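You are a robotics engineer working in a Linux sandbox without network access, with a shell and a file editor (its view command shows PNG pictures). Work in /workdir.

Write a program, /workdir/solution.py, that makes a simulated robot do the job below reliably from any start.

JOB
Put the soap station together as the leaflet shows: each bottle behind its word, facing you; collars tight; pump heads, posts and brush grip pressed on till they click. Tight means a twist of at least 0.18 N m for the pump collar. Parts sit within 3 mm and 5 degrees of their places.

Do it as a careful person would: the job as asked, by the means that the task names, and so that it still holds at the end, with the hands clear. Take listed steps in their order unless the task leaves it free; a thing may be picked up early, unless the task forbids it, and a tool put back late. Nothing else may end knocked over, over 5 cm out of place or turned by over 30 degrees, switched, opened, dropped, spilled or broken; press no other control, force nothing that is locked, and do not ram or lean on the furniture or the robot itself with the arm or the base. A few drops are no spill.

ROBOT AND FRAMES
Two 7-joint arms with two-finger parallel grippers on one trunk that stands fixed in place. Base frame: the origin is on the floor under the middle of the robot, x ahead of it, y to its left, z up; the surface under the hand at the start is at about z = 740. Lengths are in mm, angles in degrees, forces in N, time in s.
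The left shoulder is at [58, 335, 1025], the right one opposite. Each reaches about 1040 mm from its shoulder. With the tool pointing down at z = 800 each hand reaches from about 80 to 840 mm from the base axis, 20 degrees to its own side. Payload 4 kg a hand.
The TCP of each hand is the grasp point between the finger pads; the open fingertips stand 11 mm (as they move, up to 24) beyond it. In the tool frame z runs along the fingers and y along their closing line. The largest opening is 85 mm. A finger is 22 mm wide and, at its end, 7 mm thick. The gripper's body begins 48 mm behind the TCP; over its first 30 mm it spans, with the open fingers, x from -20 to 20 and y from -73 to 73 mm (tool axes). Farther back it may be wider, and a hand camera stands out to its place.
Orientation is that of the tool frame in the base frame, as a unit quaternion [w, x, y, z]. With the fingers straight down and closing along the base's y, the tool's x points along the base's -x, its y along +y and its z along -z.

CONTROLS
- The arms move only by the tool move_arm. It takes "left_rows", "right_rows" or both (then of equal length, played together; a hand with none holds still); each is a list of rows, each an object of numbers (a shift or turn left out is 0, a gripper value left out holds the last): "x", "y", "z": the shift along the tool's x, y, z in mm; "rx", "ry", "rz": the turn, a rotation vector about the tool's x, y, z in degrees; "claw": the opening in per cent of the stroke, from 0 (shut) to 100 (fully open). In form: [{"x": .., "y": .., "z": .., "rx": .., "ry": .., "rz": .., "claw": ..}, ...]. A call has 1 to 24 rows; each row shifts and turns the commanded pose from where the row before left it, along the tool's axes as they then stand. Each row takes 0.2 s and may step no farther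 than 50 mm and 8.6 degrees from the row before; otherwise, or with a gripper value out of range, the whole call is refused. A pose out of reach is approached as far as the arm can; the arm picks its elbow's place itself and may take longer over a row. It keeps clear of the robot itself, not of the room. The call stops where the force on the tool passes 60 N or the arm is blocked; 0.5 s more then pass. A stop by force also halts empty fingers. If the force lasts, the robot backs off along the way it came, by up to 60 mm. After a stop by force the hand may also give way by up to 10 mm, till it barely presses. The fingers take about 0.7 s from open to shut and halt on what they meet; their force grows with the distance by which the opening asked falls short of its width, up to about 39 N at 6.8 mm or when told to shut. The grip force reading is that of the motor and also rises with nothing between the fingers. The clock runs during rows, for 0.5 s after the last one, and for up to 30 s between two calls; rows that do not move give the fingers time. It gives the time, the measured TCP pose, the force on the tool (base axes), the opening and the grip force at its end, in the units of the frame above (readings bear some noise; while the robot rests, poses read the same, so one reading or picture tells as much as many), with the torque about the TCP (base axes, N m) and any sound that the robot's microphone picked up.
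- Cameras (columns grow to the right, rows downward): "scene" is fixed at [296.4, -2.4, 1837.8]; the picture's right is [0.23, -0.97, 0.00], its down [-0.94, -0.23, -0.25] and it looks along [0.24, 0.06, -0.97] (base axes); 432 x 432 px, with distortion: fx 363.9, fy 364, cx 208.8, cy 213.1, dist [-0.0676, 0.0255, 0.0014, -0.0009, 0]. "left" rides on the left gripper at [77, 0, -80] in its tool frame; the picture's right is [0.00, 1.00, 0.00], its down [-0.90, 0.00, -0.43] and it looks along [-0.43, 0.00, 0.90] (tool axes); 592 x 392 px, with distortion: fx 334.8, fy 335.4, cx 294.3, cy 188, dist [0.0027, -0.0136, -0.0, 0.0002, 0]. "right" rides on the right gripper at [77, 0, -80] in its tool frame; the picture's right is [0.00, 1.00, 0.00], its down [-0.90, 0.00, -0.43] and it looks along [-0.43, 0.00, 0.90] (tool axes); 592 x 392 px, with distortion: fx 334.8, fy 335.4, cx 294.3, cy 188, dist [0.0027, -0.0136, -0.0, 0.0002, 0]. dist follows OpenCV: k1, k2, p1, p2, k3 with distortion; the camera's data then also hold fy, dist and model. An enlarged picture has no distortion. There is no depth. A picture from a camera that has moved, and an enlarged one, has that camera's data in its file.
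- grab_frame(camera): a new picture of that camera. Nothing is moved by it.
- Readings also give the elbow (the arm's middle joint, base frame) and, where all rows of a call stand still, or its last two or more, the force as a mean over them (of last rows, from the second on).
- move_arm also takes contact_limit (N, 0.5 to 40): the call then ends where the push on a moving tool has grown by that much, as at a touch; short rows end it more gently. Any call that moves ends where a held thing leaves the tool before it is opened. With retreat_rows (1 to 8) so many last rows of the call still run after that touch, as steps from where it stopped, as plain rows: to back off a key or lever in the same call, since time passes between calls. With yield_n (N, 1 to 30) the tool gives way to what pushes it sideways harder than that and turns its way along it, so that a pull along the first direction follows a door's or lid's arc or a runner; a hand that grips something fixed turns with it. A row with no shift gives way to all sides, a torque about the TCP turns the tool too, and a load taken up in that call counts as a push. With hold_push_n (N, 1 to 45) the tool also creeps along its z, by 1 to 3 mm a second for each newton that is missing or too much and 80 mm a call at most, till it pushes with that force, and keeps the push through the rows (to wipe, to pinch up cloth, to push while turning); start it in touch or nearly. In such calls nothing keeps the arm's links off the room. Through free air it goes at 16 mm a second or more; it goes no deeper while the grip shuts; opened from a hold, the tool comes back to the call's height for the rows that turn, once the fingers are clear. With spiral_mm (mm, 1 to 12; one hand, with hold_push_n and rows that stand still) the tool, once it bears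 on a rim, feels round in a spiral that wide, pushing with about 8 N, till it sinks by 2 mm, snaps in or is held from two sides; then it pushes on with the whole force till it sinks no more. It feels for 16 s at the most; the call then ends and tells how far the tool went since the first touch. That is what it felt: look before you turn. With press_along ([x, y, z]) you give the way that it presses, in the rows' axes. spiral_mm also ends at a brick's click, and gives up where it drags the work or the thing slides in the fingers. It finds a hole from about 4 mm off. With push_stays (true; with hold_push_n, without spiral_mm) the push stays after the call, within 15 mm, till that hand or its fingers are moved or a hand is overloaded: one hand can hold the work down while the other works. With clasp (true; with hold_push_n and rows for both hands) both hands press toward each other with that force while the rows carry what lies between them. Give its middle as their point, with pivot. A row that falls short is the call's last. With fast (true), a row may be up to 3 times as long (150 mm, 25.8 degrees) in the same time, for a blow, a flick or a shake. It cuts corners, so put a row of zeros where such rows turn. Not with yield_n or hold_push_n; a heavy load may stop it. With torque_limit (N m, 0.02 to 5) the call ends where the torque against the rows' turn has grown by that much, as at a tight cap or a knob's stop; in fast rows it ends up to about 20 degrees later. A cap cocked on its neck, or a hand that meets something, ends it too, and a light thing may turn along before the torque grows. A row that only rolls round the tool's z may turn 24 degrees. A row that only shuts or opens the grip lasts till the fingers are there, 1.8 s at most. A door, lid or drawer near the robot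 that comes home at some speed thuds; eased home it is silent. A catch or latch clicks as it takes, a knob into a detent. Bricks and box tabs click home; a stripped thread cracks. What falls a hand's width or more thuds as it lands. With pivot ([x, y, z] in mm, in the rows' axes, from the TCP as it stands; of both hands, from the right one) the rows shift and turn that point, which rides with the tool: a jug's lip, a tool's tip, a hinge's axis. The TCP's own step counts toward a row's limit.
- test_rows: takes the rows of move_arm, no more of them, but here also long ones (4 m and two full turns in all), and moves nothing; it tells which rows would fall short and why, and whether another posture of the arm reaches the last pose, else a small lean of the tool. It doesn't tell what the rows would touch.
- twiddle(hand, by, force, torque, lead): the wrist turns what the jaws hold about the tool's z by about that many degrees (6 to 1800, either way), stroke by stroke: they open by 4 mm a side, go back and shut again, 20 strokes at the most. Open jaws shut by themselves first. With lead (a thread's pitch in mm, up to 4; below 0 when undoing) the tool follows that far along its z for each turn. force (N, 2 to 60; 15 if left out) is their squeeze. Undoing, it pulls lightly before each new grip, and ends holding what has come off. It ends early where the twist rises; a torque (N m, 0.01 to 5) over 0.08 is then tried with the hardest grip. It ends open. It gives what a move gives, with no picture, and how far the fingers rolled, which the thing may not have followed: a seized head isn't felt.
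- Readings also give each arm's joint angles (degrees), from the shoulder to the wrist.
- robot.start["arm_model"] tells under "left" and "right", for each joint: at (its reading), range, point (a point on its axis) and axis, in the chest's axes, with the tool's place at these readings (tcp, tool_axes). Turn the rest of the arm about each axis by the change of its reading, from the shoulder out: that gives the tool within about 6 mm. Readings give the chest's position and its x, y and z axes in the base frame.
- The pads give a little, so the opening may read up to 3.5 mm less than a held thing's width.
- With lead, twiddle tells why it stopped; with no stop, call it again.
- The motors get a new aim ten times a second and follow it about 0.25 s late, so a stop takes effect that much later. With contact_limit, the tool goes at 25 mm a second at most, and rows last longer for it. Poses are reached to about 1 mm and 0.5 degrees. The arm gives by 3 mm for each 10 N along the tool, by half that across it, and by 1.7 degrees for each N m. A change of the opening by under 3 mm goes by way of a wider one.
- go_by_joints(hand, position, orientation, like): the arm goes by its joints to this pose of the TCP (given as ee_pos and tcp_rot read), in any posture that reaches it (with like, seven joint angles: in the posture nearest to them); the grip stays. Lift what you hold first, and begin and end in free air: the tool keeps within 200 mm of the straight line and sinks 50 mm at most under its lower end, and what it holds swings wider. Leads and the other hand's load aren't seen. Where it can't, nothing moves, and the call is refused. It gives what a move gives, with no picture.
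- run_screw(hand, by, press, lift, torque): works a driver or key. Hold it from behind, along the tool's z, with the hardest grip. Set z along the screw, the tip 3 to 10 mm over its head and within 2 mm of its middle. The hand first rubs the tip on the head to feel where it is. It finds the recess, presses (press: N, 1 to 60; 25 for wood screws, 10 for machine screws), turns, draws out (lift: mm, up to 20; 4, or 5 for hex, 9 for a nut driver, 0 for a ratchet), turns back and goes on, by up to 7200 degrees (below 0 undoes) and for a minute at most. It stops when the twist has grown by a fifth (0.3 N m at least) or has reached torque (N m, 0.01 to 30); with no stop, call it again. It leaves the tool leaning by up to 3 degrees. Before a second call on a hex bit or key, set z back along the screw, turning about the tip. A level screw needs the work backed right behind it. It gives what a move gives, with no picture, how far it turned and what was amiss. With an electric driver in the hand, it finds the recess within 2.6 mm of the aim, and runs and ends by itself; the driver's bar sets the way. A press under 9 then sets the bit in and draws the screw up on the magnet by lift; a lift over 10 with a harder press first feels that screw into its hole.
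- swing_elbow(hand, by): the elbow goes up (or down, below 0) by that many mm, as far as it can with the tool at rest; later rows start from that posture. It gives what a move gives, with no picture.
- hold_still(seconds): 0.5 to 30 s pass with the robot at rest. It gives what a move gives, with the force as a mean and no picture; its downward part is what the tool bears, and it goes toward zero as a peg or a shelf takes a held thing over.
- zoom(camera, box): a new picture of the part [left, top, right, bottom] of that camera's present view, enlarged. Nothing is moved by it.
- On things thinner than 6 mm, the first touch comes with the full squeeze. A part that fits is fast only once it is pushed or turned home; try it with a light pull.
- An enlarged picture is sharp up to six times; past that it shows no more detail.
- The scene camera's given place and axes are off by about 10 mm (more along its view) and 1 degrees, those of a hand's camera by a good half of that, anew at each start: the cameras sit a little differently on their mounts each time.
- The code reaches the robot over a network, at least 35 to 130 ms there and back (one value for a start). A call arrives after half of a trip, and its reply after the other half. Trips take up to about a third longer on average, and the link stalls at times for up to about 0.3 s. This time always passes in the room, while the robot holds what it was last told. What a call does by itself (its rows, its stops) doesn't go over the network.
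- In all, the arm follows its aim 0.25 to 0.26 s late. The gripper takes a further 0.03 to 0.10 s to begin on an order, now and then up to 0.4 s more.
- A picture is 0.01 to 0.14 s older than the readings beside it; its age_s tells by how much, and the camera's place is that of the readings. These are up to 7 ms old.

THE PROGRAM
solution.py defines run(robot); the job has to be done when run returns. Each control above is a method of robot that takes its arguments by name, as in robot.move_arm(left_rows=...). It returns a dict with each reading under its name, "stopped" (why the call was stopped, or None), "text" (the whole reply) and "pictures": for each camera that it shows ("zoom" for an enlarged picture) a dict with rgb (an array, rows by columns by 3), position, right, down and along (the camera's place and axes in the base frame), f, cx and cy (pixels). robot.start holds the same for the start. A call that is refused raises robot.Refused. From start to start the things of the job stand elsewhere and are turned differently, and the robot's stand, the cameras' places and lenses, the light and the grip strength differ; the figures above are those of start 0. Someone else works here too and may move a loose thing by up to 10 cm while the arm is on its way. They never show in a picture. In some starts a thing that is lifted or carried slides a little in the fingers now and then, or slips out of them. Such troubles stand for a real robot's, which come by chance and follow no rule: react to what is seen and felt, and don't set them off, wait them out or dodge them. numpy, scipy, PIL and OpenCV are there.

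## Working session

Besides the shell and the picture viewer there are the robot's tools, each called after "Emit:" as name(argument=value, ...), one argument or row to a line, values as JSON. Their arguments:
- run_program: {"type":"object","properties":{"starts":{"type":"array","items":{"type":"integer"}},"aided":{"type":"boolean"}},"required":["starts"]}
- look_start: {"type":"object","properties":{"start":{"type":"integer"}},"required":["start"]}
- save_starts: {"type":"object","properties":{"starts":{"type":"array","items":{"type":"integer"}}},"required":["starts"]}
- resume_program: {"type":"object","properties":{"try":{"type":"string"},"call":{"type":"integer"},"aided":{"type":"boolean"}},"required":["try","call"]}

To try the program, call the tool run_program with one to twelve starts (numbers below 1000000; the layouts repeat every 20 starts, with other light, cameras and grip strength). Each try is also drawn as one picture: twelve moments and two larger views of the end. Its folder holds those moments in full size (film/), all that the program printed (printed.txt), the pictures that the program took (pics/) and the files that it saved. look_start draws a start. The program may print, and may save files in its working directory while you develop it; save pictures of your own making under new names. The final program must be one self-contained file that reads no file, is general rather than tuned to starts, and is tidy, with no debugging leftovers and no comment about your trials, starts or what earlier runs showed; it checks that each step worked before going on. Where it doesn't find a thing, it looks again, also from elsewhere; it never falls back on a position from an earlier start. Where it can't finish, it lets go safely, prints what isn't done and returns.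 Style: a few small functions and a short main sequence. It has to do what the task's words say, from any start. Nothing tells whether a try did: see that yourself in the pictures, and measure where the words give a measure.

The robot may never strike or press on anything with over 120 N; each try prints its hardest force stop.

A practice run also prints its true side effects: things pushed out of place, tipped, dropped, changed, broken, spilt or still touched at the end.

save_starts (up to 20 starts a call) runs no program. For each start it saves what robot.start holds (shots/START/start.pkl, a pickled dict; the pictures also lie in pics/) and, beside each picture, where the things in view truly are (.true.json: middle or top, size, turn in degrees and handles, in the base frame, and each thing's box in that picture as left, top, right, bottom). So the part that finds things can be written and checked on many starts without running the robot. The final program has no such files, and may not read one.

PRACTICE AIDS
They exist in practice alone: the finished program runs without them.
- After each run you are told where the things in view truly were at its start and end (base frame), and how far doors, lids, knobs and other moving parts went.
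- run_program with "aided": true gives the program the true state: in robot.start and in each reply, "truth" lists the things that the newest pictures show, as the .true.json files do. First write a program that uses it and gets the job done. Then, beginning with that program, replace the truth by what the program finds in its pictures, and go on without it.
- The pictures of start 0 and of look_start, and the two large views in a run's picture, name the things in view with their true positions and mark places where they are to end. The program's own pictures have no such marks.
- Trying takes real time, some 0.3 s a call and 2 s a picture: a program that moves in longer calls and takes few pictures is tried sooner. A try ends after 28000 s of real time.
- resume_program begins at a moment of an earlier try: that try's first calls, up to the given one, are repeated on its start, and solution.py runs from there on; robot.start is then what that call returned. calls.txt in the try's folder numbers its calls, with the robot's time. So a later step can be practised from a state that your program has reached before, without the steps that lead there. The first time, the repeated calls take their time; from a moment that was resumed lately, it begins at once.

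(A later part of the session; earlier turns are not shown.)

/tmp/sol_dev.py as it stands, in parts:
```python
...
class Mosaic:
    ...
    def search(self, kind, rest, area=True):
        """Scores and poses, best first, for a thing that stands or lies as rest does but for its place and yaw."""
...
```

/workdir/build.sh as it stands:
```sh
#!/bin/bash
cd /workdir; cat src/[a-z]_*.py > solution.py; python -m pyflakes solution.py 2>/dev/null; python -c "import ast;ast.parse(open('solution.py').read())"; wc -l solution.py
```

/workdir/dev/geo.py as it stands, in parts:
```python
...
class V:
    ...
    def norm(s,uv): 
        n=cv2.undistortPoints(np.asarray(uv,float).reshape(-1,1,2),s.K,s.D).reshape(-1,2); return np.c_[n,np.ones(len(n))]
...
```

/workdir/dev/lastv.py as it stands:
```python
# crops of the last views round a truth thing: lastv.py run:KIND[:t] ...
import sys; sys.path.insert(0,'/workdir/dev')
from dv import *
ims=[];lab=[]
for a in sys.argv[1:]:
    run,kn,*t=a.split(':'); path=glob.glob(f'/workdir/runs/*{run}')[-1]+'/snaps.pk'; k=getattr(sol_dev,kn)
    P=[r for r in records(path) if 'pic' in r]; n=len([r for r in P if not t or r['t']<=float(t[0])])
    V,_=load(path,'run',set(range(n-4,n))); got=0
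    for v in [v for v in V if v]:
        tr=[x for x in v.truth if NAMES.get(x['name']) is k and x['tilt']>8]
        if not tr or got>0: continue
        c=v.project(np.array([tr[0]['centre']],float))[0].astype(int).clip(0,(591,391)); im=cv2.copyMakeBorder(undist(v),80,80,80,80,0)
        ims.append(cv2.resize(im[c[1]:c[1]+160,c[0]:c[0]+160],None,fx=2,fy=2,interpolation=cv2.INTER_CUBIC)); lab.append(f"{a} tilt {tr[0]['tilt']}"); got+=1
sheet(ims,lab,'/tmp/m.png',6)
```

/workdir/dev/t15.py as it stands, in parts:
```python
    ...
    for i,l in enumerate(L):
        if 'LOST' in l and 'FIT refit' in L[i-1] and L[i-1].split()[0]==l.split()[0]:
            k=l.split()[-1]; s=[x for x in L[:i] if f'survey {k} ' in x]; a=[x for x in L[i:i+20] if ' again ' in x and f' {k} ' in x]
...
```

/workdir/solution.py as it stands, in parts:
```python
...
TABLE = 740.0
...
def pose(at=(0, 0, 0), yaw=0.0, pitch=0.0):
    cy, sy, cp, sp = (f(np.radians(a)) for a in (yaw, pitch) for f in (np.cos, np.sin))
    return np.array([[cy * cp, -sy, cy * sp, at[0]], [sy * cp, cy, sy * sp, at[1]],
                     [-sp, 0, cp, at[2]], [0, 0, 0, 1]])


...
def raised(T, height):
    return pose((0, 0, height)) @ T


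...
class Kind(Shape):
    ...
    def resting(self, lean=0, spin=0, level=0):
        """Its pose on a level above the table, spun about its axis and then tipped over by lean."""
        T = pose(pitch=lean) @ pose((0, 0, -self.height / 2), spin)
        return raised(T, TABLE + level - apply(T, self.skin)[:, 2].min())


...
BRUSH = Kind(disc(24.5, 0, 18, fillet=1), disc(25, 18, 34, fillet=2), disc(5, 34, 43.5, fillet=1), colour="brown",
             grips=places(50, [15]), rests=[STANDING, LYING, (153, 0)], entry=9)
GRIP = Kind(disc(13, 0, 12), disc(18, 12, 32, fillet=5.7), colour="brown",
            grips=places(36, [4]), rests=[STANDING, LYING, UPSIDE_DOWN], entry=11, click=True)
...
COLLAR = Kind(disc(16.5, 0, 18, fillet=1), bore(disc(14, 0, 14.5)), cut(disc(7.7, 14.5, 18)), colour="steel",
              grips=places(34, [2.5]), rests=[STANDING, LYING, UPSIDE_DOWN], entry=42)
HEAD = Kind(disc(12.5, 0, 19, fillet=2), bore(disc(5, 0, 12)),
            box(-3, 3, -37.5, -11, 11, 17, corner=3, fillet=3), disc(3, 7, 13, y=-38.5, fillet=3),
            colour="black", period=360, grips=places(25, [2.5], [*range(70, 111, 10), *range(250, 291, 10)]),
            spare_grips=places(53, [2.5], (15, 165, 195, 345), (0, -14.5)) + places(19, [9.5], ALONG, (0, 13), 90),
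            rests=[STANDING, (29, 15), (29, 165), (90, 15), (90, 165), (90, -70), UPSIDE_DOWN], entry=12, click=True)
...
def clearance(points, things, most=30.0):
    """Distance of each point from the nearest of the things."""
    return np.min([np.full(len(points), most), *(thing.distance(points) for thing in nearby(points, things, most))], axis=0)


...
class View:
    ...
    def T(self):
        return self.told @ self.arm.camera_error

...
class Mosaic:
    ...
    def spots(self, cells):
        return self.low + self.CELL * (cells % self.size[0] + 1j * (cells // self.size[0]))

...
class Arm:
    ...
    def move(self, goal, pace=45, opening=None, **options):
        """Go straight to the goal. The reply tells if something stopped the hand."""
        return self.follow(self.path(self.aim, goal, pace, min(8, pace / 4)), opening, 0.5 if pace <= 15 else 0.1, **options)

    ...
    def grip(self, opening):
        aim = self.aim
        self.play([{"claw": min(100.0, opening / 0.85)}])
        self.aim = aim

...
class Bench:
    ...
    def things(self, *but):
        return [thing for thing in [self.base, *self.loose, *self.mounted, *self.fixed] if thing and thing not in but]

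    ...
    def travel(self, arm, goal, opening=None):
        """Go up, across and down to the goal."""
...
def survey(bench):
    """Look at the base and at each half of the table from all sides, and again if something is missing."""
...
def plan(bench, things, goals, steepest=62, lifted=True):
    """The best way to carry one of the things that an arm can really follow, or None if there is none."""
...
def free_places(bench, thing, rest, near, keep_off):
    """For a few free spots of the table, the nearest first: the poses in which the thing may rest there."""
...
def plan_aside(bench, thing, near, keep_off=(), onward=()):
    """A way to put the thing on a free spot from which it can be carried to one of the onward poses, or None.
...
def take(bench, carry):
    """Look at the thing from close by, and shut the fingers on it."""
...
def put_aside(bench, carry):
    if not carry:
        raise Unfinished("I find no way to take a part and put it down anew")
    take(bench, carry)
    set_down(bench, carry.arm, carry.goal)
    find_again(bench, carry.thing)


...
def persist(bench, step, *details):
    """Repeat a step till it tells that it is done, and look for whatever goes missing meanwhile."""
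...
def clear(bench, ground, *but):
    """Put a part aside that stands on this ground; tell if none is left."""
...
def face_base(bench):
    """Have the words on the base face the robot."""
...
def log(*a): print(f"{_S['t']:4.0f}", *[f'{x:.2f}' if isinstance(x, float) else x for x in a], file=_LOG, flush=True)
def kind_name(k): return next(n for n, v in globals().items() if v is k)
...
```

```bash
cd /workdir && cat > dev/xspoil.py <<'E'


# recovery test: lay parts over on purpose, then recover them
_rng = np.random.default_rng(int(time.time() * 1000) % 100000)
def spoil(bench, t, lean):
    near = pose((_rng.uniform(380, 480), _rng.uniform(-250, 250), TABLE))
    rest = t.kind.resting(lean, -90 if t.kind is HEAD else 0)
    pts = np.c_[bench.spots.real, bench.spots.imag, np.full(len(bench.spots), TABLE + 4)]
    keep = bench.spots; room = clearance(pts, bench.things(t), 200); bench.spots = keep[room > min(room.max() - 12, 85)]
    c = None
    for up in (8, 25, 45, 70):
        for goals in list(free_places(bench, t, raised(rest, up), near, ())):
            c = c or plan(bench, [t], goals, 90)
    bench.spots = keep
    take(bench, c); bench.travel(c.arm, c.goal @ inv(c.arm.held)); c.arm.load = None; c.arm.grip(c.width + 22); c.arm.move(raised(c.arm.aim, 70), 20)
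    log('DROPPED', kind_name(t.kind), t.T[:3, 3], float(lean)); log('LOST', kind_name(t.kind)); bench.missing.add(t)
    return True
def stand(bench, t):
    if t.upright: return True
    put_aside(bench, plan_aside(bench, t, pose((430, 0, TABLE))))
def assemble(bench, todo):
    survey(bench); face_base(bench); done = set()
    for name, kind, seat in list(todo):
        if kind not in (BRUSH, GRIP, HEAD, COLLAR) or kind is COLLAR and name[0] == 'H': continue
        log("STEP", name); t = next(t for t in bench.loose if t.kind is kind and t not in done); done.add(t)
        try:
            try: persist(bench, spoil, t, 100 if name == 'HANDS pump head' else 145)
            except AttributeError: log('no spoil')
            persist(bench, stand, t) if kind in (HEAD, COLLAR) else persist(bench, mount, kind, seat)
        except Unfinished as e:
            log('FAILED', name, e); print('FAILED', name, e); bench.missing.clear()
    todo.clear()
E
./build.sh; cat dev/xspoil.py >> solution.py
```

```text
1471 solution.py
```

Emit:
run_program(
  starts=[200,201,206,208],
  aided=true,
)

```text
start 200: the program ran to its end; ended at 2112 s after 996 calls; force stops 0; side effects: none; picture: runs/026_start200/film.png
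truly, at the start (base frame, mm): soap station base middle [623.0, 30.0, 764.0], turned -90.0 degrees; white soap bottle middle [574.0, 335.0, 795.0], turned 15.0 degrees; pump insert middle [680.0, 325.0, 810.0], turned 97.0 degrees; teal soap bottle middle [463.0, 220.0, 795.0], turned -170.0 degrees; pump insert middle [687.0, 265.0, 810.0], turned 97.0 degrees; sponge divider middle [601.0, -188.0, 783.0], turned -94.0 degrees; sponge grate middle [510.0, -423.0, 754.0], turned -113.0 degrees; brush head middle [408.0, 51.0, 762.0], turned 24.0 degrees; cloth rail middle [413.0, -363.0, 746.0], turned 82.0 degrees; pump collar middle [639.0, 431.0, 749.0], turned -13.0 degrees; pump head middle [429.0, -166.0, 749.0], turned 79.0 degrees; rail post middle [597.0, -248.0, 811.0], turned 86.0 degrees; pump collar middle [573.0, 223.0, 749.0], turned 167.0 degrees; pump head middle [426.0, 346.0, 749.0], turned -5.0 degrees; rail post middle [593.0, -301.0, 811.0], turned 86.0 degrees; brush grip middle [736.0, 63.0, 756.0], turned 121.0 degrees
truly, at the end (base frame, mm): soap station base middle [623.0, 30.0, 764.0], turned -90.0 degrees; white soap bottle middle [574.0, 335.0, 795.0], turned 15.0 degrees; teal soap bottle middle [463.0, 220.0, 795.0], turned -170.0 degrees; sponge divider middle [601.0, -188.0, 783.0], turned -94.0 degrees; sponge grate middle [510.0, -423.0, 754.0], turned -113.0 degrees; brush head middle [421.0, -44.0, 765.0], turned 140.0 degrees; cloth rail middle [413.0, -363.0, 746.0], turned 82.0 degrees; pump collar middle [639.0, 431.0, 749.0], turned -13.0 degrees; pump head middle [437.0, 15.0, 749.0], turned -30.0 degrees; rail post middle [597.0, -248.0, 811.0], turned 86.0 degrees; pump head middle [426.0, 346.0, 749.0], turned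 -5.0 degrees; rail post middle [593.0, -301.0, 811.0], turned 86.0 degrees; brush grip middle [737.0, 64.0, 756.0], turned 130.0 degrees; pizza box lid flap middle [555.0, -703.0, 741.0], turned to 0.0 degrees (shut 90.0, open 0.0); pizza box lid middle [555.0, -814.0, 741.0], turned to 0.0 degrees (shut 90.0, open 0.0)
truly, parts that move: pizza box lid flap turns from 90 (shut) to 0 (open) degrees: 0 at the start, 0 to 0 on the way, 0 at the end; pizza box lid turns from 90 (shut) to 0 (open) degrees: 0 at the start, 0 to 0 on the way, 0 at the end
FAILED brush head I lost sight of a part
FAILED brush grip it didn't work in several tries
FAILED HANDS pump head it didn't work in several tries

start 201: the program ran to its end; ended at 421 s after 231 calls; force stops 0; side effects: none; picture: runs/026_start201/film.png
truly, at the start (base frame, mm): soap station base middle [554.0, 12.0, 764.0], turned -93.0 degrees; white soap bottle middle [353.0, 459.0, 795.0], turned -76.0 degrees; pump insert middle [563.0, 367.0, 810.0], turned 90.0 degrees; teal soap bottle middle [452.0, 297.0, 795.0], turned 45.0 degrees; pump insert middle [563.0, 307.0, 810.0], turned 90.0 degrees; sponge divider middle [510.0, -196.0, 783.0], turned -99.0 degrees; sponge grate middle [463.0, -458.0, 754.0], turned -154.0 degrees; brush head middle [322.0, 6.0, 762.0], turned 82.0 degrees; cloth rail middle [384.0, -98.0, 746.0], turned 161.0 degrees; pump collar middle [691.0, 216.0, 749.0], turned 149.0 degrees; pump head middle [439.0, 97.0, 749.0], turned 133.0 degrees; rail post middle [500.0, -255.0, 811.0], turned 81.0 degrees; pump collar middle [325.0, 322.0, 749.0], turned -130.0 degrees; pump head middle [443.0, 177.0, 749.0], turned 10.0 degrees; rail post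 middle [491.0, -308.0, 811.0], turned 81.0 degrees; brush grip middle [583.0, -388.0, 756.0], turned 50.0 degrees
truly, at the end (base frame, mm): soap station base middle [554.0, 12.0, 764.0], turned -93.0 degrees; white soap bottle middle [353.0, 459.0, 795.0], turned -76.0 degrees; pump insert middle [563.0, 367.0, 810.0], turned 90.0 degrees; teal soap bottle middle [452.0, 297.0, 795.0], turned 45.0 degrees; pump insert middle [563.0, 307.0, 810.0], turned 90.0 degrees; sponge divider middle [510.0, -196.0, 783.0], turned -99.0 degrees; sponge grate middle [463.0, -458.0, 754.0], turned -154.0 degrees; brush head middle [547.0, 118.0, 774.0], turned 113.0 degrees; cloth rail middle [384.0, -98.0, 746.0], turned 161.0 degrees; pump collar middle [691.0, 216.0, 749.0], turned 149.0 degrees; pump head middle [406.0, 7.0, 749.0], turned -76.0 degrees; rail post middle [500.0, -255.0, 811.0], turned 81.0 degrees; pump collar middle [325.0, 322.0, 749.0], turned -130.0 degrees; pump head middle [443.0, 177.0, 749.0], turned 10.0 degrees; rail post middle [491.0, -308.0, 811.0], turned 81.0 degrees; brush grip middle [547.0, 118.0, 802.0], turned 104.0 degrees

start 206: the program ran to its end; ended at 449 s after 348 calls; force stops 0; side effects: none; picture: runs/026_start206/film.png
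truly, at the start (base frame, mm): soap station base middle [618.0, 54.0, 764.0], turned -88.0 degrees; white soap bottle middle [443.0, 435.0, 795.0], turned -173.0 degrees; pump insert middle [664.0, 331.0, 810.0], turned 105.0 degrees; teal soap bottle middle [550.0, 279.0, 795.0], turned -48.0 degrees; pump insert middle [680.0, 273.0, 810.0], turned 105.0 degrees; sponge divider middle [678.0, -209.0, 783.0], turned -78.0 degrees; sponge grate middle [485.0, -381.0, 754.0], turned 135.0 degrees; brush head middle [509.0, -217.0, 762.0], turned -124.0 degrees; cloth rail middle [446.0, 14.0, 746.0], turned 46.0 degrees; pump collar middle [466.0, 172.0, 749.0], turned -99.0 degrees; pump head middle [487.0, 351.0, 749.0], turned -97.0 degrees; rail post middle [691.0, -268.0, 811.0], turned 102.0 degrees; pump collar middle [408.0, 148.0, 749.0], turned 131.0 degrees; pump head middle [737.0, -25.0, 749.0], turned -178.0 degrees; rail post middle [701.0, -320.0, 811.0], turned 102.0 degrees; brush grip middle [740.0, 98.0, 756.0], turned -80.0 degrees
truly, at the end (base frame, mm): soap station base middle [618.0, 54.0, 764.0], turned -88.0 degrees; pump insert middle [664.0, 331.0, 810.0], turned 105.0 degrees; teal soap bottle middle [550.0, 279.0, 795.0], turned -48.0 degrees; pump insert middle [680.0, 273.0, 810.0], turned 105.0 degrees; sponge divider middle [678.0, -209.0, 783.0], turned -78.0 degrees; sponge grate middle [485.0, -381.0, 754.0], turned 135.0 degrees; brush head middle [603.0, 157.0, 774.0], turned -146.0 degrees; cloth rail middle [446.0, 14.0, 746.0], turned 46.0 degrees; pump collar middle [466.0, 172.0, 749.0], turned -99.0 degrees; rail post middle [691.0, -268.0, 811.0], turned 102.0 degrees; pump collar middle [408.0, 148.0, 749.0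], turned 131.0 degrees; pump head middle [737.0, -25.0, 749.0], turned -178.0 degrees; rail post middle [701.0, -320.0, 811.0], turned 102.0 degrees; brush grip middle [603.0, 157.0, 802.0], turned -91.0 degrees; pizza box lid flap middle [555.0, -703.0, 741.0], turned to 0.0 degrees (shut 90.0, open 0.0); pizza box lid middle [555.0, -814.0, 741.0], turned to 0.0 degrees (shut 90.0, open 0.0)
truly, parts that move: pizza box lid flap turns from 90 (shut) to 0 (open) degrees: 0 at the start, 0 to 0 on the way, 0 at the end; pizza box lid turns from 90 (shut) to 0 (open) degrees: 0 at the start, 0 to 0 on the way, 0 at the end

start 208: the program ran to its end; ended at 316 s after 122 calls; force stops 0; side effects: none; picture: runs/026_start208/film.png
truly, at the start (base frame, mm): soap station base middle [555.0, 153.0, 764.0], turned -92.0 degrees; white soap bottle middle [405.0, 545.0, 795.0], turned -125.0 degrees; pump insert middle [565.0, 461.0, 810.0], turned 98.0 degrees; teal soap bottle middle [386.0, 393.0, 795.0], turned -96.0 degrees; pump insert middle [573.0, 402.0, 810.0], turned 98.0 degrees; sponge divider middle [580.0, -62.0, 783.0], turned -103.0 degrees; sponge grate middle [339.0, -339.0, 754.0], turned -77.0 degrees; brush head middle [394.0, -69.0, 762.0], turned 179.0 degrees; cloth rail middle [281.0, -175.0, 746.0], turned 85.0 degrees; pump collar middle [332.0, 293.0, 749.0], turned 37.0 degrees; pump head middle [474.0, 350.0, 749.0], turned 133.0 degrees; rail post middle [567.0, -120.0, 811.0], turned 77.0 degrees; pump collar middle [308.0, -35.0, 749.0], turned -177.0 degrees; pump head middle [398.0, 316.0, 749.0], turned 139.0 degrees; rail post middle [555.0, -172.0, 811.0], turned 77.0 degrees; brush grip middle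 [342.0, -135.0, 756.0], turned -15.0 degrees
truly, at the end (base frame, mm): soap station base middle [555.0, 153.0, 764.0], turned -92.0 degrees; white soap bottle middle [405.0, 545.0, 795.0], turned -125.0 degrees; pump insert middle [565.0, 461.0, 810.0], turned 98.0 degrees; teal soap bottle middle [386.0, 393.0, 795.0], turned -96.0 degrees; pump insert middle [573.0, 402.0, 810.0], turned 98.0 degrees; sponge divider middle [580.0, -62.0, 783.0], turned -103.0 degrees; sponge grate middle [339.0, -339.0, 754.0], turned -77.0 degrees; brush head middle [546.0, 258.0, 774.0], turned -135.0 degrees; cloth rail middle [281.0, -175.0, 746.0], turned 85.0 degrees; pump head middle [474.0, 350.0, 749.0], turned 133.0 degrees; rail post middle [567.0, -120.0, 811.0], turned 77.0 degrees; pump collar middle [309.0, -36.0, 749.0], turned -177.0 degrees; pump head middle [398.0, 316.0, 749.0], turned 139.0 degrees; rail post middle [555.0, -172.0, 811.0], turned 77.0 degrees; brush grip middle [343.0, -20.0, 757.0], turned -2.0 degrees; post holder middle [568.0, -116.0, 753.0], turned -103.0 degrees
Not done: sponge grate, sponge divider, brush head, brush grip, HANDS bottle, DISHES bottle, DISHES insert, HANDS insert, DISHES collar, HANDS collar, DISHES pump head, HANDS pump head, left post, right post, cloth rail (row 1 steps farther than a row can; nothing moved).
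The hands could not be brought clear.
```

```bash
cd /workdir && ./build.sh; for s in 200 201 206 208; do echo == $s; grep -E 'STEP|PLAN|LOST|DROPPED|FAILED|no spoil|FIT refit' runs/026_start$s/log.txt | cut -c1-150 | awk '{$1=$1};1' | sed -e 's/winds [^t]*//' -e 's/FIT refit//' | head -$([ $s = 200 ] && echo 62 || echo 24); done; tail -4 runs/026_start208/log.txt | cut -c1-200
```

```text
1471 solution.py
== 200
80 STEP brush head
80 PLAN BRUSH right 6.51 tilts 75 72 to [432.9 104.4 832.7] 145.00
121  BRUSH 0.77 [408.1 49.8 761.8] yaw -2.0 tilt 0.0 | off [ 0.1 -1.2 -0.2] true yaw 24.00 tilt 0
139 LOST BRUSH
157 PLAN BRUSH left 6.16 tilts 75 70 to [384.7 -68.8 833.1] 145.00
191  BRUSH 0.83 [496.4 -16.2 761.8] yaw 0.0 tilt 0.0 | off [-0.6 -0.2 -0.2] true yaw 165.00 tilt 0
214 DROPPED BRUSH [415.3 -46.6 847.4] 145.00
214 LOST BRUSH
246 FAILED brush head I lost sight of a part
246 STEP brush grip
246 no spoil
270 PLAN GRIP left 0.64 tilts 15 15 to [605.6 135.6 814.7] 0.00
276  GRIP 0.80 [734.4 63.9 756. ] yaw 1.0 tilt 0.0 | off [-1.6 0.9 0. ] true yaw 121.00 tilt 0
286  BASE 0.81 [621.8 29.9 764. ] yaw -90.1 tilt 0.0 | off [-1.2 -0.1 0. ] true yaw -90.00 tilt 0
296 LOST GRIP
325 PLAN GRIP left 0.53 tilts 15 15 to [604.8 135.9 814.7] 0.00
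335  GRIP 0.85 [734.3 64.1 756. ] yaw 1.0 tilt 0.0 | off [-1.7 0.1 0. ] true yaw 121.00 tilt 0
343  BASE 0.81 [621.7 29.9 764. ] yaw -90.1 tilt 0.0 | off [-1.3 -0.1 0. ] true yaw -90.00 tilt 0
350 LOST GRIP
379 PLAN GRIP left 0.53 tilts 15 15 to [604.7 135.8 814.7] 0.00
390  GRIP 0.88 [734.6 63.8 756. ] yaw 0.7 tilt 0.0 | off [-1.4 0.8 0. ] true yaw 122.00 tilt 0
399  BASE 0.81 [621.7 29.7 764. ] yaw -90.1 tilt 0.0 | off [-1.3 -0.3 0. ] true yaw -90.00 tilt 0
406 LOST GRIP
436 PLAN GRIP left 0.51 tilts 15 15 to [604.7 135.7 814.7] 0.00
447  GRIP 0.94 [735.3 63.8 756. ] yaw -4.3 tilt 0.0 | off [-1.7 -0.2 0. ] true yaw 122.00 tilt 0
457  BASE 0.82 [621.8 30. 764. ] yaw -90.1 tilt 0.0 | off [-1.2 -0. 0. ] true yaw -90.00 tilt 0
465 LOST GRIP
497 PLAN GRIP left 0.52 tilts 15 15 to [604.8 136. 814.7] 0.00
508  GRIP 0.89 [735.3 63.5 756. ] yaw -4.2 tilt 0.0 | off [-1.7 0.5 0. ] true yaw 120.00 tilt 0
519  BASE 0.80 [622. 29.8 764. ] yaw -90.1 tilt 0.0 | off [-1. -0.2 0. ] true yaw -90.00 tilt 0
525 LOST GRIP
554 PLAN GRIP left 0.52 tilts 15 15 to [605. 135.8 814.7] 0.00
565  GRIP 0.88 [735.2 63.5 756. ] yaw 3.0 tilt 0.0 | off [-0.8 0.5 0. ] true yaw 120.00 tilt 0
575  BASE 0.80 [622. 29.8 764. ] yaw -90.1 tilt 0.0 | off [-1. -0.2 0. ] true yaw -90.00 tilt 0
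582 LOST GRIP
611 PLAN GRIP left 0.51 tilts 15 15 to [605. 135.8 814.7] 0.00
621  GRIP 0.87 [736.7 63.7 756. ] yaw 5.0 tilt 0.0 | off [-1.3 0.7 0. ] true yaw 119.00 tilt 0
630  BASE 0.83 [621.7 29.8 764. ] yaw -90.1 tilt 0.0 | off [-1.3 -0.2 0. ] true yaw -90.00 tilt 0
638 LOST GRIP
668 PLAN GRIP left 0.51 tilts 15 15 to [604.7 135.8 814.7] 0.00
676  GRIP 0.83 [736.4 63. 756. ] yaw 5.8 tilt 0.0 | off [-1.6 -0. 0. ] true yaw 119.00 tilt 0
685  BASE 0.79 [621.9 29.8 764. ] yaw -90.1 tilt 0.0 | off [-1.1 -0.2 0. ] true yaw -90.00 tilt 0
690 LOST GRIP
719 PLAN GRIP left 0.51 tilts 15 15 to [604.9 135.8 814.7] 0.00
729  GRIP 0.88 [736.5 62.9 756. ] yaw 5.4 tilt 0.0 | off [-1.5 -0.1 0. ] true yaw 119.00 tilt 0
737  BASE 0.80 [622. 29.9 764. ] yaw -90.1 tilt 0.0 | off [-1. -0.1 0. ] true yaw -90.00 tilt 0
745 LOST GRIP
774 PLAN GRIP left 0.52 tilts 15 15 to [605. 135.9 814.7] 0.00
782  GRIP 0.87 [736.1 62.5 756. ] yaw 3.8 tilt 0.0 | off [-1.9 0.5 0. ] true yaw 119.00 tilt 0
790  BASE 0.82 [621.8 30.1 764. ] yaw -90.1 tilt 0.0 | off [-1.2 0.1 0. ] true yaw -90.00 tilt 0
797 LOST GRIP
826 PLAN GRIP left 0.51 tilts 15 15 to [604.7 136.1 814.7] 0.00
838  GRIP 0.82 [735.6 63.3 756. ] yaw 4.6 tilt 0.0 | off [-1.4 0.3 0. ] true yaw 133.00 tilt 0
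846  BASE 0.82 [621.7 29.8 764. ] yaw -90.1 tilt 0.0 | off [-1.3 -0.2 0. ] true yaw -90.00 tilt 0
852 LOST GRIP
882 PLAN GRIP left 0.54 tilts 15 15 to [604.7 135.8 814.7] 0.00
893  GRIP 0.87 [735.7 64.1 756. ] yaw -1.1 tilt 0.0 | off [-1.3 0.1 0. ] true yaw 131.00 tilt 0
903  BASE 0.81 [621.8 29.7 764. ] yaw -90.1 tilt 0.0 | off [-1.2 -0.3 0. ] true yaw -90.00 tilt 0
910 LOST GRIP
910 FAILED brush grip it didn't work in several tries
910 STEP DISHES collar
922 no spoil
== 201
128 STEP brush head
150 no spoil
150 PLAN BRUSH left 0.34 tilts 0 0 to [544.8 117.2 787.4] 0.00
174  BRUSH 0.85 [320. 6.4 761.8] yaw -3.3 tilt 0.0 | off [-2. 0.4 -0.2] true yaw 82.00 tilt 0
187  BASE 0.64 [552.9 11.6 764. ] yaw -92.6 tilt 0.0 | off [-1.1 -0.4 0. ] true yaw -93.00 tilt 0
198 STEP brush grip
198 no spoil
221 PLAN GRIP right 0.87 tilts 15 15 to [540.8 115.3 814.7] 0.00
227  GRIP 0.97 [ 582.3 -389.1 756. ] yaw -5.8 tilt 0.0 | off [-0.7 -1.1 0. ] true yaw 50.00 tilt 0
241  BRUSH 0.73 [547.4 116. 773.8] yaw 27.4 tilt 0.0 | off [ 0.4 -1. -0.2] true yaw 113.00 tilt 0
255 STEP DISHES collar
255 no spoil
255 STEP DISHES pump head
255 no spoil
255 STEP HANDS pump head
290 PLAN HEAD left 4.01 tilts 30 70 to [ 349.4 -198.5 766.9] 100.00
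296  HEAD 0.51 [437.1 96.6 749.5] yaw 132.7 tilt 0.0 | off [-1.9 -0.4 0.5] true yaw 133.00 tilt 0
313 DROPPED HEAD [ 378.7 -200.4 763.2] 100.00
313 LOST HEAD
355 PLAN HEAD left 2.82 tilts 0 61 to [406. 5.9 764.4] 29.00
365  HEAD 0.71 [ 375.7 -156.8 749.2] yaw 177.7 tilt 90.0 | off [-0.3 0.2 0.2] true yaw -98.00 tilt 89
== 206
133 STEP brush head
133 PLAN BRUSH left 6.18 tilts 75 70 to [ 454.7 -108.8 833.1] 145.00
156  BRUSH 0.86 [ 510.1 -216.6 761.8] yaw -3.4 tilt 0.0 | off [ 1.1 0.4 -0.2] true yaw -124.00 tilt 0
176 DROPPED BRUSH [481.5 -93.8 852.3] 145.00
176 LOST BRUSH
212 PLAN BRUSH left 1.44 tilts 33 30 to [493.4 -38.1 778.8] 90.00
218  BRUSH 0.65 [ 446.3 -119.1 762.1] yaw 30.9 tilt 153.0 | off [ 1.3 -0.1 1.1] true yaw 132.00 tilt 153
268 PLAN BRUSH left 2.88 tilts 48 45 to [421.8 70. 778.2] 0.00
273  BRUSH 0.52 [491.3 -42.4 764.7] yaw 29.8 tilt 90.0 | off [ 1.3 0.6 -0.3] true yaw 119.00 tilt 89
310 PLAN BRUSH left 0.35 tilts 0 0 to [603.4 159.5 787.4] 0.00
323  BRUSH 0.83 [420.5 79.8 761.8] yaw 120.0 tilt 0.0 | off [ 0.5 0.8 -0.2] true yaw -158.00 tilt 0
332  BASE 0.67 [619.7 54.3 764. ] yaw -88.2 tilt 0.0 | off [1.7 0.3 0. ] true yaw -88.00 tilt 0
342 STEP brush grip
342 no spoil
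342 PLAN GRIP left 0.91 tilts 15 15 to [599.6 161.1 814.7] 0.00
367  GRIP 0.84 [741.1 99.1 756. ] yaw 2.5 tilt 0.0 | off [1.1 1.1 0. ] true yaw -80.00 tilt 0
377  BRUSH 0.80 [604.6 157.8 773.8] yaw 131.8 tilt 0.0 | off [ 1.6 -0.2 -0.2] true yaw -146.00 tilt 0
387 STEP DISHES collar
387 no spoil
387 STEP DISHES pump head
387 no spoil
387 STEP HANDS pump head
422 no spoil
== 208
143 STEP brush head
174 PLAN BRUSH left 8.60 tilts 75 72 to [394.7 183. 832.7] 145.00
183  BRUSH 0.81 [393.8 -68.1 761.8] yaw -2.7 tilt 0.0 | off [-0.2 0.9 -0.2] true yaw 179.00 tilt 0
187 LOST BRUSH
206 no spoil
239 PLAN BRUSH left 0.44 tilts 0 0 to [545.4 259.6 787.4] 0.00
246  BRUSH 0.80 [393.6 -67.2 761.8] yaw 2.3 tilt 0.0 | off [-0.4 1.8 -0.2] true yaw 179.00 tilt 0
259  BASE 0.66 [554.8 153.9 764. ] yaw -92.0 tilt 0.0 | off [-0.2 0.9 0. ] true yaw -92.00 tilt 0
268 STEP brush grip
268 PLAN GRIP left 11.17 tilts 75 70 to [391.7 15.6 837.3] 145.00
294  GRIP 0.88 [ 341.4 -134.1 756. ] yaw 2.0 tilt 0.0 | off [-0.6 0.9 0. ] true yaw -15.00 tilt 0
313 DROPPED GRIP [374.9 -14.7 787.5] 145.00
313 LOST GRIP
 314    move [372.5 -39.4 932.1] err [53.8  2.6 76.6  0.3  0.4 -0.4]
 316     l [369.4 -37.4 852.8] F [ 0.4 -0.5  0.9] w 58.60 j [  37   75  -72   62 -113 -118  176] ['left hand out of reach, approached as far as the arm can: row 2 (row 2: joint 6, 7 at its end (1 is a
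 316    move [371.1 -38.5 932.3] err [44.9  3.4 65.5 -0.  -0.2 -0.1]
 316 cpu 149.84
```

```bash
cd /workdir && python dev/lg.py 026_start200 214 247 | grep again | sort -k7,7 -r | cut -c1-150 | head -0; awk '$1>=214 && $1<=246' runs/026_start200/log.txt | grep again | cut -c1-150 | awk '{$1=$1};1' | head -24;  awk '$1>=922' runs/026_start200/log.txt | grep -E 'STEP|PLAN|LOST|DROPPED|FAILED|no spoil|FIT refit' | cut -c1-150 | awk '{$1=$1};1' | sed -e 's/winds [^t]*//' -e 's/FIT refit//' | head -24
```

```text
231 FIT again 0.60 0 BRUSH 0.13 [404.6 -54. 831.3] yaw -142.6 tilt 137.8 | off [ -8.4 -22. 66.3] true yaw 140.00 tilt 89
231 FIT again 0.60 0.06 BRUSH 0.15 [405.9 -53.3 831.7] yaw -141.6 tilt 144.6 | off [ -7.1 -21.3 66.7] true yaw 140.00 tilt 89
231 FIT again 0.16 0 BRUSH 0.62 [413.7 -32.7 764.7] yaw -126.9 tilt 90.0 | off [ 0.7 -0.7 -0.3] true yaw 140.00 tilt 89
231 FIT again 0.16 0.06 BRUSH 0.66 [413.6 -32.8 764.7] yaw -127.1 tilt 91.5 | off [ 0.6 -0.8 -0.3] true yaw 140.00 tilt 89
231 FIT again 0.12 0 BRUSH 0.35 [402.3 -47.6 764.7] yaw -128.1 tilt 90.0 | off [-10.7 -15.6 -0.3] true yaw 140.00 tilt 89
231 FIT again 0.12 0.06 BRUSH 0.40 [403.5 -45.4 761.4] yaw -128.6 tilt 96.1 | off [ -9.5 -13.4 -3.6] true yaw 140.00 tilt 89
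231 FIT again 0.11 0 BRUSH 0.15 [ 289.9 -202.5 776.7] yaw -4.6 tilt 90.0 | off [-123.1 -170.5 11.7] true yaw 140.00 tilt 89
231 FIT again 0.11 0.06 BRUSH 0.20 [ 287.7 -203.6 774.4] yaw -1.7 tilt 87.9 | off [-125.3 -171.6 9.4] true yaw 140.00 tilt 89
231 FIT again 0.10 0 BRUSH 0.18 [ 281.4 -139. 776.7] yaw -177.9 tilt 90.0 | off [-131.6 -107. 11.7] true yaw 140.00 tilt 89
231 FIT again 0.10 0.06 BRUSH 0.21 [ 284.3 -138.4 783.7] yaw -176.9 tilt 84.0 | off [-128.7 -106.4 18.7] true yaw 140.00 tilt 89
231 FIT again 0.10 0 BRUSH 0.19 [ 294.5 -140.7 798.7] yaw 174.9 tilt 90.0 | off [-118.5 -108.7 33.7] true yaw 140.00 tilt 89
231 FIT again 0.10 0.06 BRUSH 0.19 [ 293.9 -140.4 797. ] yaw 174.7 tilt 90.5 | off [-119.1 -108.4 32. ] true yaw 140.00 tilt 89
231 FIT again 0.10 0 BRUSH 0.29 [ 309.5 -159.3 798.7] yaw -89.6 tilt 90.0 | off [-103.5 -127.3 33.7] true yaw 140.00 tilt 89
231 FIT again 0.10 0.06 BRUSH 0.29 [ 309.7 -160.1 800. ] yaw -88.7 tilt 86.8 | off [-103.3 -128.1 35. ] true yaw 140.00 tilt 89
231 FIT again 0.09 0 BRUSH 0.43 [415. -27. 762.1] yaw 110.8 tilt 153.0 | off [ 2. 5. -2.9] true yaw 140.00 tilt 89
231 FIT again 0.09 0.06 BRUSH 0.43 [416.5 -26.4 760.1] yaw 109.4 tilt 155.5 | off [ 3.5 5.6 -4.9] true yaw 140.00 tilt 89
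231 FIT again 0.09 0 BRUSH 0.16 [ 277.5 -200.3 773.8] yaw 0.2 tilt 0.0 | off [-135.5 -168.3 8.8] true yaw 140.00 tilt 89
231 FIT again 0.09 0.06 BRUSH 0.17 [ 276.8 -200.9 772.7] yaw 0.1 tilt 0.0 | off [-136.2 -168.9 7.7] true yaw 140.00 tilt 89
246 FIT again 0.60 0 BRUSH 0.14 [404.2 -54.1 831.3] yaw -143.4 tilt 137.8 | off [ -8.8 -22.1 66.3] true yaw 140.00 tilt 89
246 FIT again 0.60 0.06 BRUSH 0.14 [404.4 -53.7 831.3] yaw -143.3 tilt 141.0 | off [ -8.6 -21.7 66.3] true yaw 140.00 tilt 89
246 FIT again 0.24 0 BRUSH 0.29 [ 218.5 -303.1 776.7] yaw 97.5 tilt 90.0 | off [-194.5 -271.1 11.7] true yaw 140.00 tilt 89
246 FIT again 0.24 0.06 BRUSH 0.42 [ 224.8 -290.2 790. ] yaw 88.7 tilt 94.4 | off [-188.2 -258.2 25. ] true yaw 140.00 tilt 89
246 FIT again 0.24 0 BRUSH 0.33 [ 221.1 -331.8 776.7] yaw -87.2 tilt 90.0 | off [-191.9 -299.8 11.7] true yaw 140.00 tilt 89
246 FIT again 0.24 0.06 BRUSH 0.38 [ 223.1 -322. 789.8] yaw -88.7 tilt 86.8 | off [-189.9 -290. 24.8] true yaw 140.00 tilt 89
922 no spoil
922 STEP DISHES pump head
922 no spoil
922 STEP HANDS pump head
944 PLAN HEAD right 3.99 tilts 30 70 to [ 441.5 -160.6 766.9] 100.00
949  HEAD 0.38 [ 427.4 -166.5 749.5] yaw 78.9 tilt 0.0 | off [-1.6 -0.5 0.5] true yaw 79.00 tilt 0
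949 LOST HEAD
967 PLAN HEAD right 3.81 tilts 30 70 to [389.4 108.5 766.9] 100.00
988  HEAD 0.40 [ 428.1 -166.6 749.5] yaw 79.4 tilt 0.0 | off [-0.9 -0.6 0.5] true yaw 79.00 tilt 0
1007 DROPPED HEAD [418.6 110.2 761.5] 100.00
1007 LOST HEAD
1056 PLAN HEAD right 2.56 tilts 0 61 to [428.1 -15.1 764.4] 29.00
1066  HEAD 0.72 [414.5 66.2 749.2] yaw 0.4 tilt 90.0 | off [ 1.5 -0.8 0.2] true yaw -84.00 tilt 89
1096 PLAN HEAD right 0.34 tilts 15 15 to [430.8 4.5 767.5] 180.00
1132  HEAD 0.52 [452.8 50. 749.5] yaw 152.3 tilt 180.0 | off [-0.2 -2. 0.5] true yaw -27.00 tilt 180
1161 PLAN HEAD right 0.31 tilts 15 15 to [431.5 4.3 767.5] 180.00
1224  HEAD 0.59 [436.6 12.8 749.5] yaw 151.5 tilt 180.0 | off [-0.4 -1.2 0.5] true yaw -29.00 tilt 180
1252 PLAN HEAD right 0.31 tilts 15 15 to [431.5 4.3 767.5] 180.00
1318  HEAD 0.57 [437.4 12.3 749.5] yaw 150.1 tilt 180.0 | off [ 0.4 -1.7 0.5] true yaw -30.00 tilt 180
1345 PLAN HEAD right 0.31 tilts 15 15 to [431.5 4.3 767.5] 180.00
1407  HEAD 0.57 [436.7 11.9 749.5] yaw 150.0 tilt 180.0 | off [-0.3 -2.1 0.5] true yaw -30.00 tilt 180
1436 PLAN HEAD right 0.31 tilts 15 15 to [431.5 4.3 767.5] 180.00
1494  HEAD 0.51 [437.8 11.8 749.5] yaw 149.9 tilt 180.0 | off [-0.2 -2.2 0.5] true yaw -30.00 tilt 180
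1524 PLAN HEAD right 0.31 tilts 15 15 to [431.5 4.3 767.5] 180.00
```

```bash
cd /workdir && python dev/lastv.py 026_start200:BRUSH:233 026_start200:BRUSH:246 026_start200:HEAD:1200
```

```text
(no output)
```

```bash
cd /workdir && V=1 python dev/lg.py 026_start200 1066 1132 | grep -vE 'again|picture|move \[' | cut -c1-200 | head -36; cat > dev/t16.py <<'E'
import glob,re,collections,numpy as np
D=collections.defaultdict(list); B=collections.defaultdict(list)
for p in sorted(glob.glob('/workdir/runs/02[025-9]*/log.txt')+glob.glob('/workdir/runs/03*/log.txt')):
    for l in open(p):
        m=re.search(r'FIT (refit|seated) (\w+) (\S+) .*off \[(.*?)\]',l)
        if m: (D if np.linalg.norm(np.array(m[4].split(),float))<6 else B)[m[1]+' '+m[2]].append(float(m[3]))
for k in sorted(D): print(k,len(D[k]),np.sort(D[k])[:5],'bad',np.sort(B[k])[::-1][:5])
E
python dev/t16.py
```

```text
1066 r [405. 67.6 796.3] F [0.3 0.7 0.2] w 68.70 j [14 81 -90 86 81 91 77]
1066 FIT refit HEAD 0.72 [414.5 66.2 749.2] yaw 0.4 tilt 90.0 | off [1.5 -0.8 0.2] true yaw -84.00 tilt 89
1068 r [407.5 66.4 791. ] F [0.4 -0.2 0.4] w 68.70 j [14 81 -89 86 81 90 80]
1069 r [408.2 66.2 792. ] F [1. 1. 0.] w 68.70 j [14 81 -90 86 81 90 80]
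1070 r [408.8 66.3 762.5] F [-0.6 0.1 0.3] w 68.70 j [14 84 -88 87 84 88 80]
1072 r [408.6 65.9 762.5] F [-0.2 0.2 -0.2] w 52.40 j [14 84 -88 87 84 88 80]
1074 r [407.2 67.3 857.4] F [-0.6 0.3 -0.5] w 52.40 j [14 76 -93 83 76 95 82]
1077 r [427.7 -16.3 909.8] F [0.8 0.4 -0.2] w 52.40 j [-7 96 -107 62 41 102 83]
1079 r [427.2 -14.5 806.5] F [-2.3 -0.6 15.8] w 52.40 j [-7 105 -104 60 48 100 90]
1079 FIT hand HEAD 0.69 [420. -10. 795.7] yaw -43.2 tilt 28.5 | off [1. -1. -0.3] true yaw -45.00 tilt 28
1079 held 0.76 0.69
1080 r [427.5 -14.4 807.1] F [-2.9 -1.3 21.6] w 52.40 j [-7 105 -104 60 48 100 90]
1082 r [427.4 -14.4 807.2] F [-0.1 0. -0.9] w 63.40 j [-7 104 -104 60 47 100 90]
1083 r [426.9 -15.6 805.5] F [-4.1 -2.8 14. ] w 63.90 j [-7 104 -103 60 47 100 91]
1085 r [426.1 -14.2 965.3] F [0.5 0.1 -0.8] w 84.80 j [-6 91 -109 60 38 104 79]
1088 r [397.1 -3.6 968. ] F [-0.1 0.2 0.2] w 84.80 j [5 61 -97 87 62 97 87]
1092 r [446.4 30.6 968.4] F [-0.3 -0.4 -0.1] w 84.80 j [11 52 -72 74 49 86 -11]
1096 r [456.4 -28.3 969.2] F [0. -0.4 0.2] w 84.80 j [10 37 -48 81 28 74 -108]
1096 test right 10 every row is in reach
1096 PLAN HEAD right 0.34 tilts 15 15 winds 141.15 142.63 to [430.8 4.5 767.5] 180.00
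1131 r [445.9 42.7 958.7] F [0.4 0.3 0.4] w 41.20 j [26 58 -67 57 54 105 7]
1132 r [445. 41.3 792.7] F [0.4 -0.5 1. ] w 41.20 j [24 70 -63 69 61 89 -1]
1132 FIT refit HEAD 0.52 [452.8 50. 749.5] yaw 152.3 tilt 180.0 | off [-0.2 -2. 0.5] true yaw -27.00 tilt 180
refit BASE 142 [0.52 0.53 0.58 0.59 0.6 ] bad []
refit BRUSH 42 [0.52 0.65 0.65 0.67 0.7 ] bad [0.]
refit COLLAR 58 [0.42 0.43 0.43 0.45 0.47] bad [0.]
refit DIVIDER 14 [0.65 0.69 0.74 0.75 0.76] bad []
refit GRATE 16 [0.62 0.62 0.64 0.64 0.66] bad [0.12 0.12 0.08]
refit GRIP 30 [0.75 0.75 0.77 0.8  0.82] bad []
refit HEAD 51 [0.38 0.4  0.46 0.47 0.49] bad []
refit INSERT 28 [0.59 0.65 0.66 0.68 0.69] bad []
refit POST 31 [0.6  0.61 0.63 0.65 0.7 ] bad []
refit RAIL 14 [0.78 0.81 0.82 0.83 0.84] bad [0.18]
refit TEAL 59 [0.48 0.5  0.54 0.56 0.57] bad []
refit WHITE 56 [0.65 0.66 0.7  0.73 0.73] bad []
seated BRUSH 17 [0.78 0.8  0.81 0.82 0.83] bad []
seated COLLAR 28 [0.5  0.55 0.56 0.57 0.6 ] bad []
seated DIVIDER 14 [0.71 0.77 0.79 0.86 0.86] bad []
seated GRATE 14 [0.67 0.68 0.7  0.74 0.75] bad []
seated GRIP 14 [0.73 0.79 0.81 0.81 0.82] bad []
seated HEAD 28 [0.73 0.73 0.75 0.76 0.77] bad []
seated INSERT 28 [0.51 0.55 0.56 0.57 0.59] bad []
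seated POST 29 [0.43 0.71 0.73 0.79 0.82] bad []
seated RAIL 14 [0.63 0.79 0.8  0.81 0.82] bad []
seated TEAL 14 [0.66 0.68 0.75 0.75 0.76] bad []
seated WHITE 14 [0.78 0.79 0.84 0.84 0.85] bad []
```

```bash
cd /workdir && cat > dev/t17.py <<'E'
import glob,re,collections,numpy as np
D=collections.defaultdict(list); F=collections.defaultdict(list); J=[]; C=[]; W=[]
for p in sorted(glob.glob('/workdir/runs/02*/log.txt')+glob.glob('/workdir/runs/03*/log.txt')):
    j=[0]; n=0
    for l in open(p):
        m=re.search(r'FIT survey (\w+) (\S+)',l)
        if m: D[m[1]].append(float(m[2]))
        m=re.search(r'found (\w+) \[(.*?)\]',l)
        if m: F[m[1]].append(float((m[2] or '0').split(',')[0])); n+=m[1]=='BASE'
        m=re.search(r' j \[(.*?)\]',l)
        if m: j.append(int(m[1].split()[1]))
        m=re.search(r'calibrate \w+ \[(.*?)\]',l)
        if m: C.append(float(m[1].split()[-1]))
        m=re.search(r'word \w+ \[(.*?)\]',l)
        if m: W.append(np.sort(np.nan_to_num(np.array(m[1].split(),float)))[::-1][:2])
    if p.split('/')[3][:3] not in('021','023','024','026'): J.append(max(j))
    if n>1: print(p,n)
for k in sorted(D): print(k,len(D[k]),np.sort(D[k])[:4],'found',np.sort(F[k])[:4])
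print('j2',J); print('cal',np.sort(C)[:5]); W=np.array(W); print('word',np.sort(W[W[:,0]>8,0])[:5],np.sort(W[:,1])[::-1][:5],np.sort(W[W[:,0]<=8,0])[::-1][:5])
E
python dev/t17.py
```

```text
BASE 34 [0.63 0.63 0.65 0.66] found [0.61 0.61 0.63 0.64]
BRUSH 34 [0.61 0.62 0.63 0.64] found [0.38 0.39 0.4  0.42]
COLLAR 68 [0.59 0.59 0.6  0.61] found [0.36 0.47 0.47 0.48]
DIVIDER 34 [0.56 0.57 0.57 0.58] found [0.58 0.6  0.6  0.62]
GRATE 34 [0.67 0.72 0.73 0.73] found [0.46 0.47 0.48 0.49]
GRIP 34 [0.63 0.67 0.68 0.73] found [0.44 0.49 0.5  0.5 ]
HEAD 68 [0.58 0.6  0.62 0.65] found [0.33 0.34 0.35 0.35]
INSERT 68 [0.63 0.67 0.69 0.69] found [0.34 0.38 0.38 0.39]
POST 68 [0.67 0.68 0.68 0.69] found [0.36 0.38 0.38 0.39]
RAIL 34 [0.65 0.67 0.67 0.73] found [0.66 0.7  0.7  0.7 ]
TEAL 34 [0.49 0.53 0.55 0.55] found [0.58 0.59 0.6  0.6 ]
WHITE 34 [0.78 0.8  0.81 0.81] found [0.45 0.47 0.51 0.54]
j2 [80, 71, 61, 62, 70, 68, 68, 66, 64, 66, 64, 60, 74, 65]
cal [74.5 75.1 76.4 77.  77.3]
word [ 8.2  8.8  9.   9.9 10. ] [2.2 2.2 2.1 1.8 1.7] [7.6 5.9 3.3 3.3 3.3]
```

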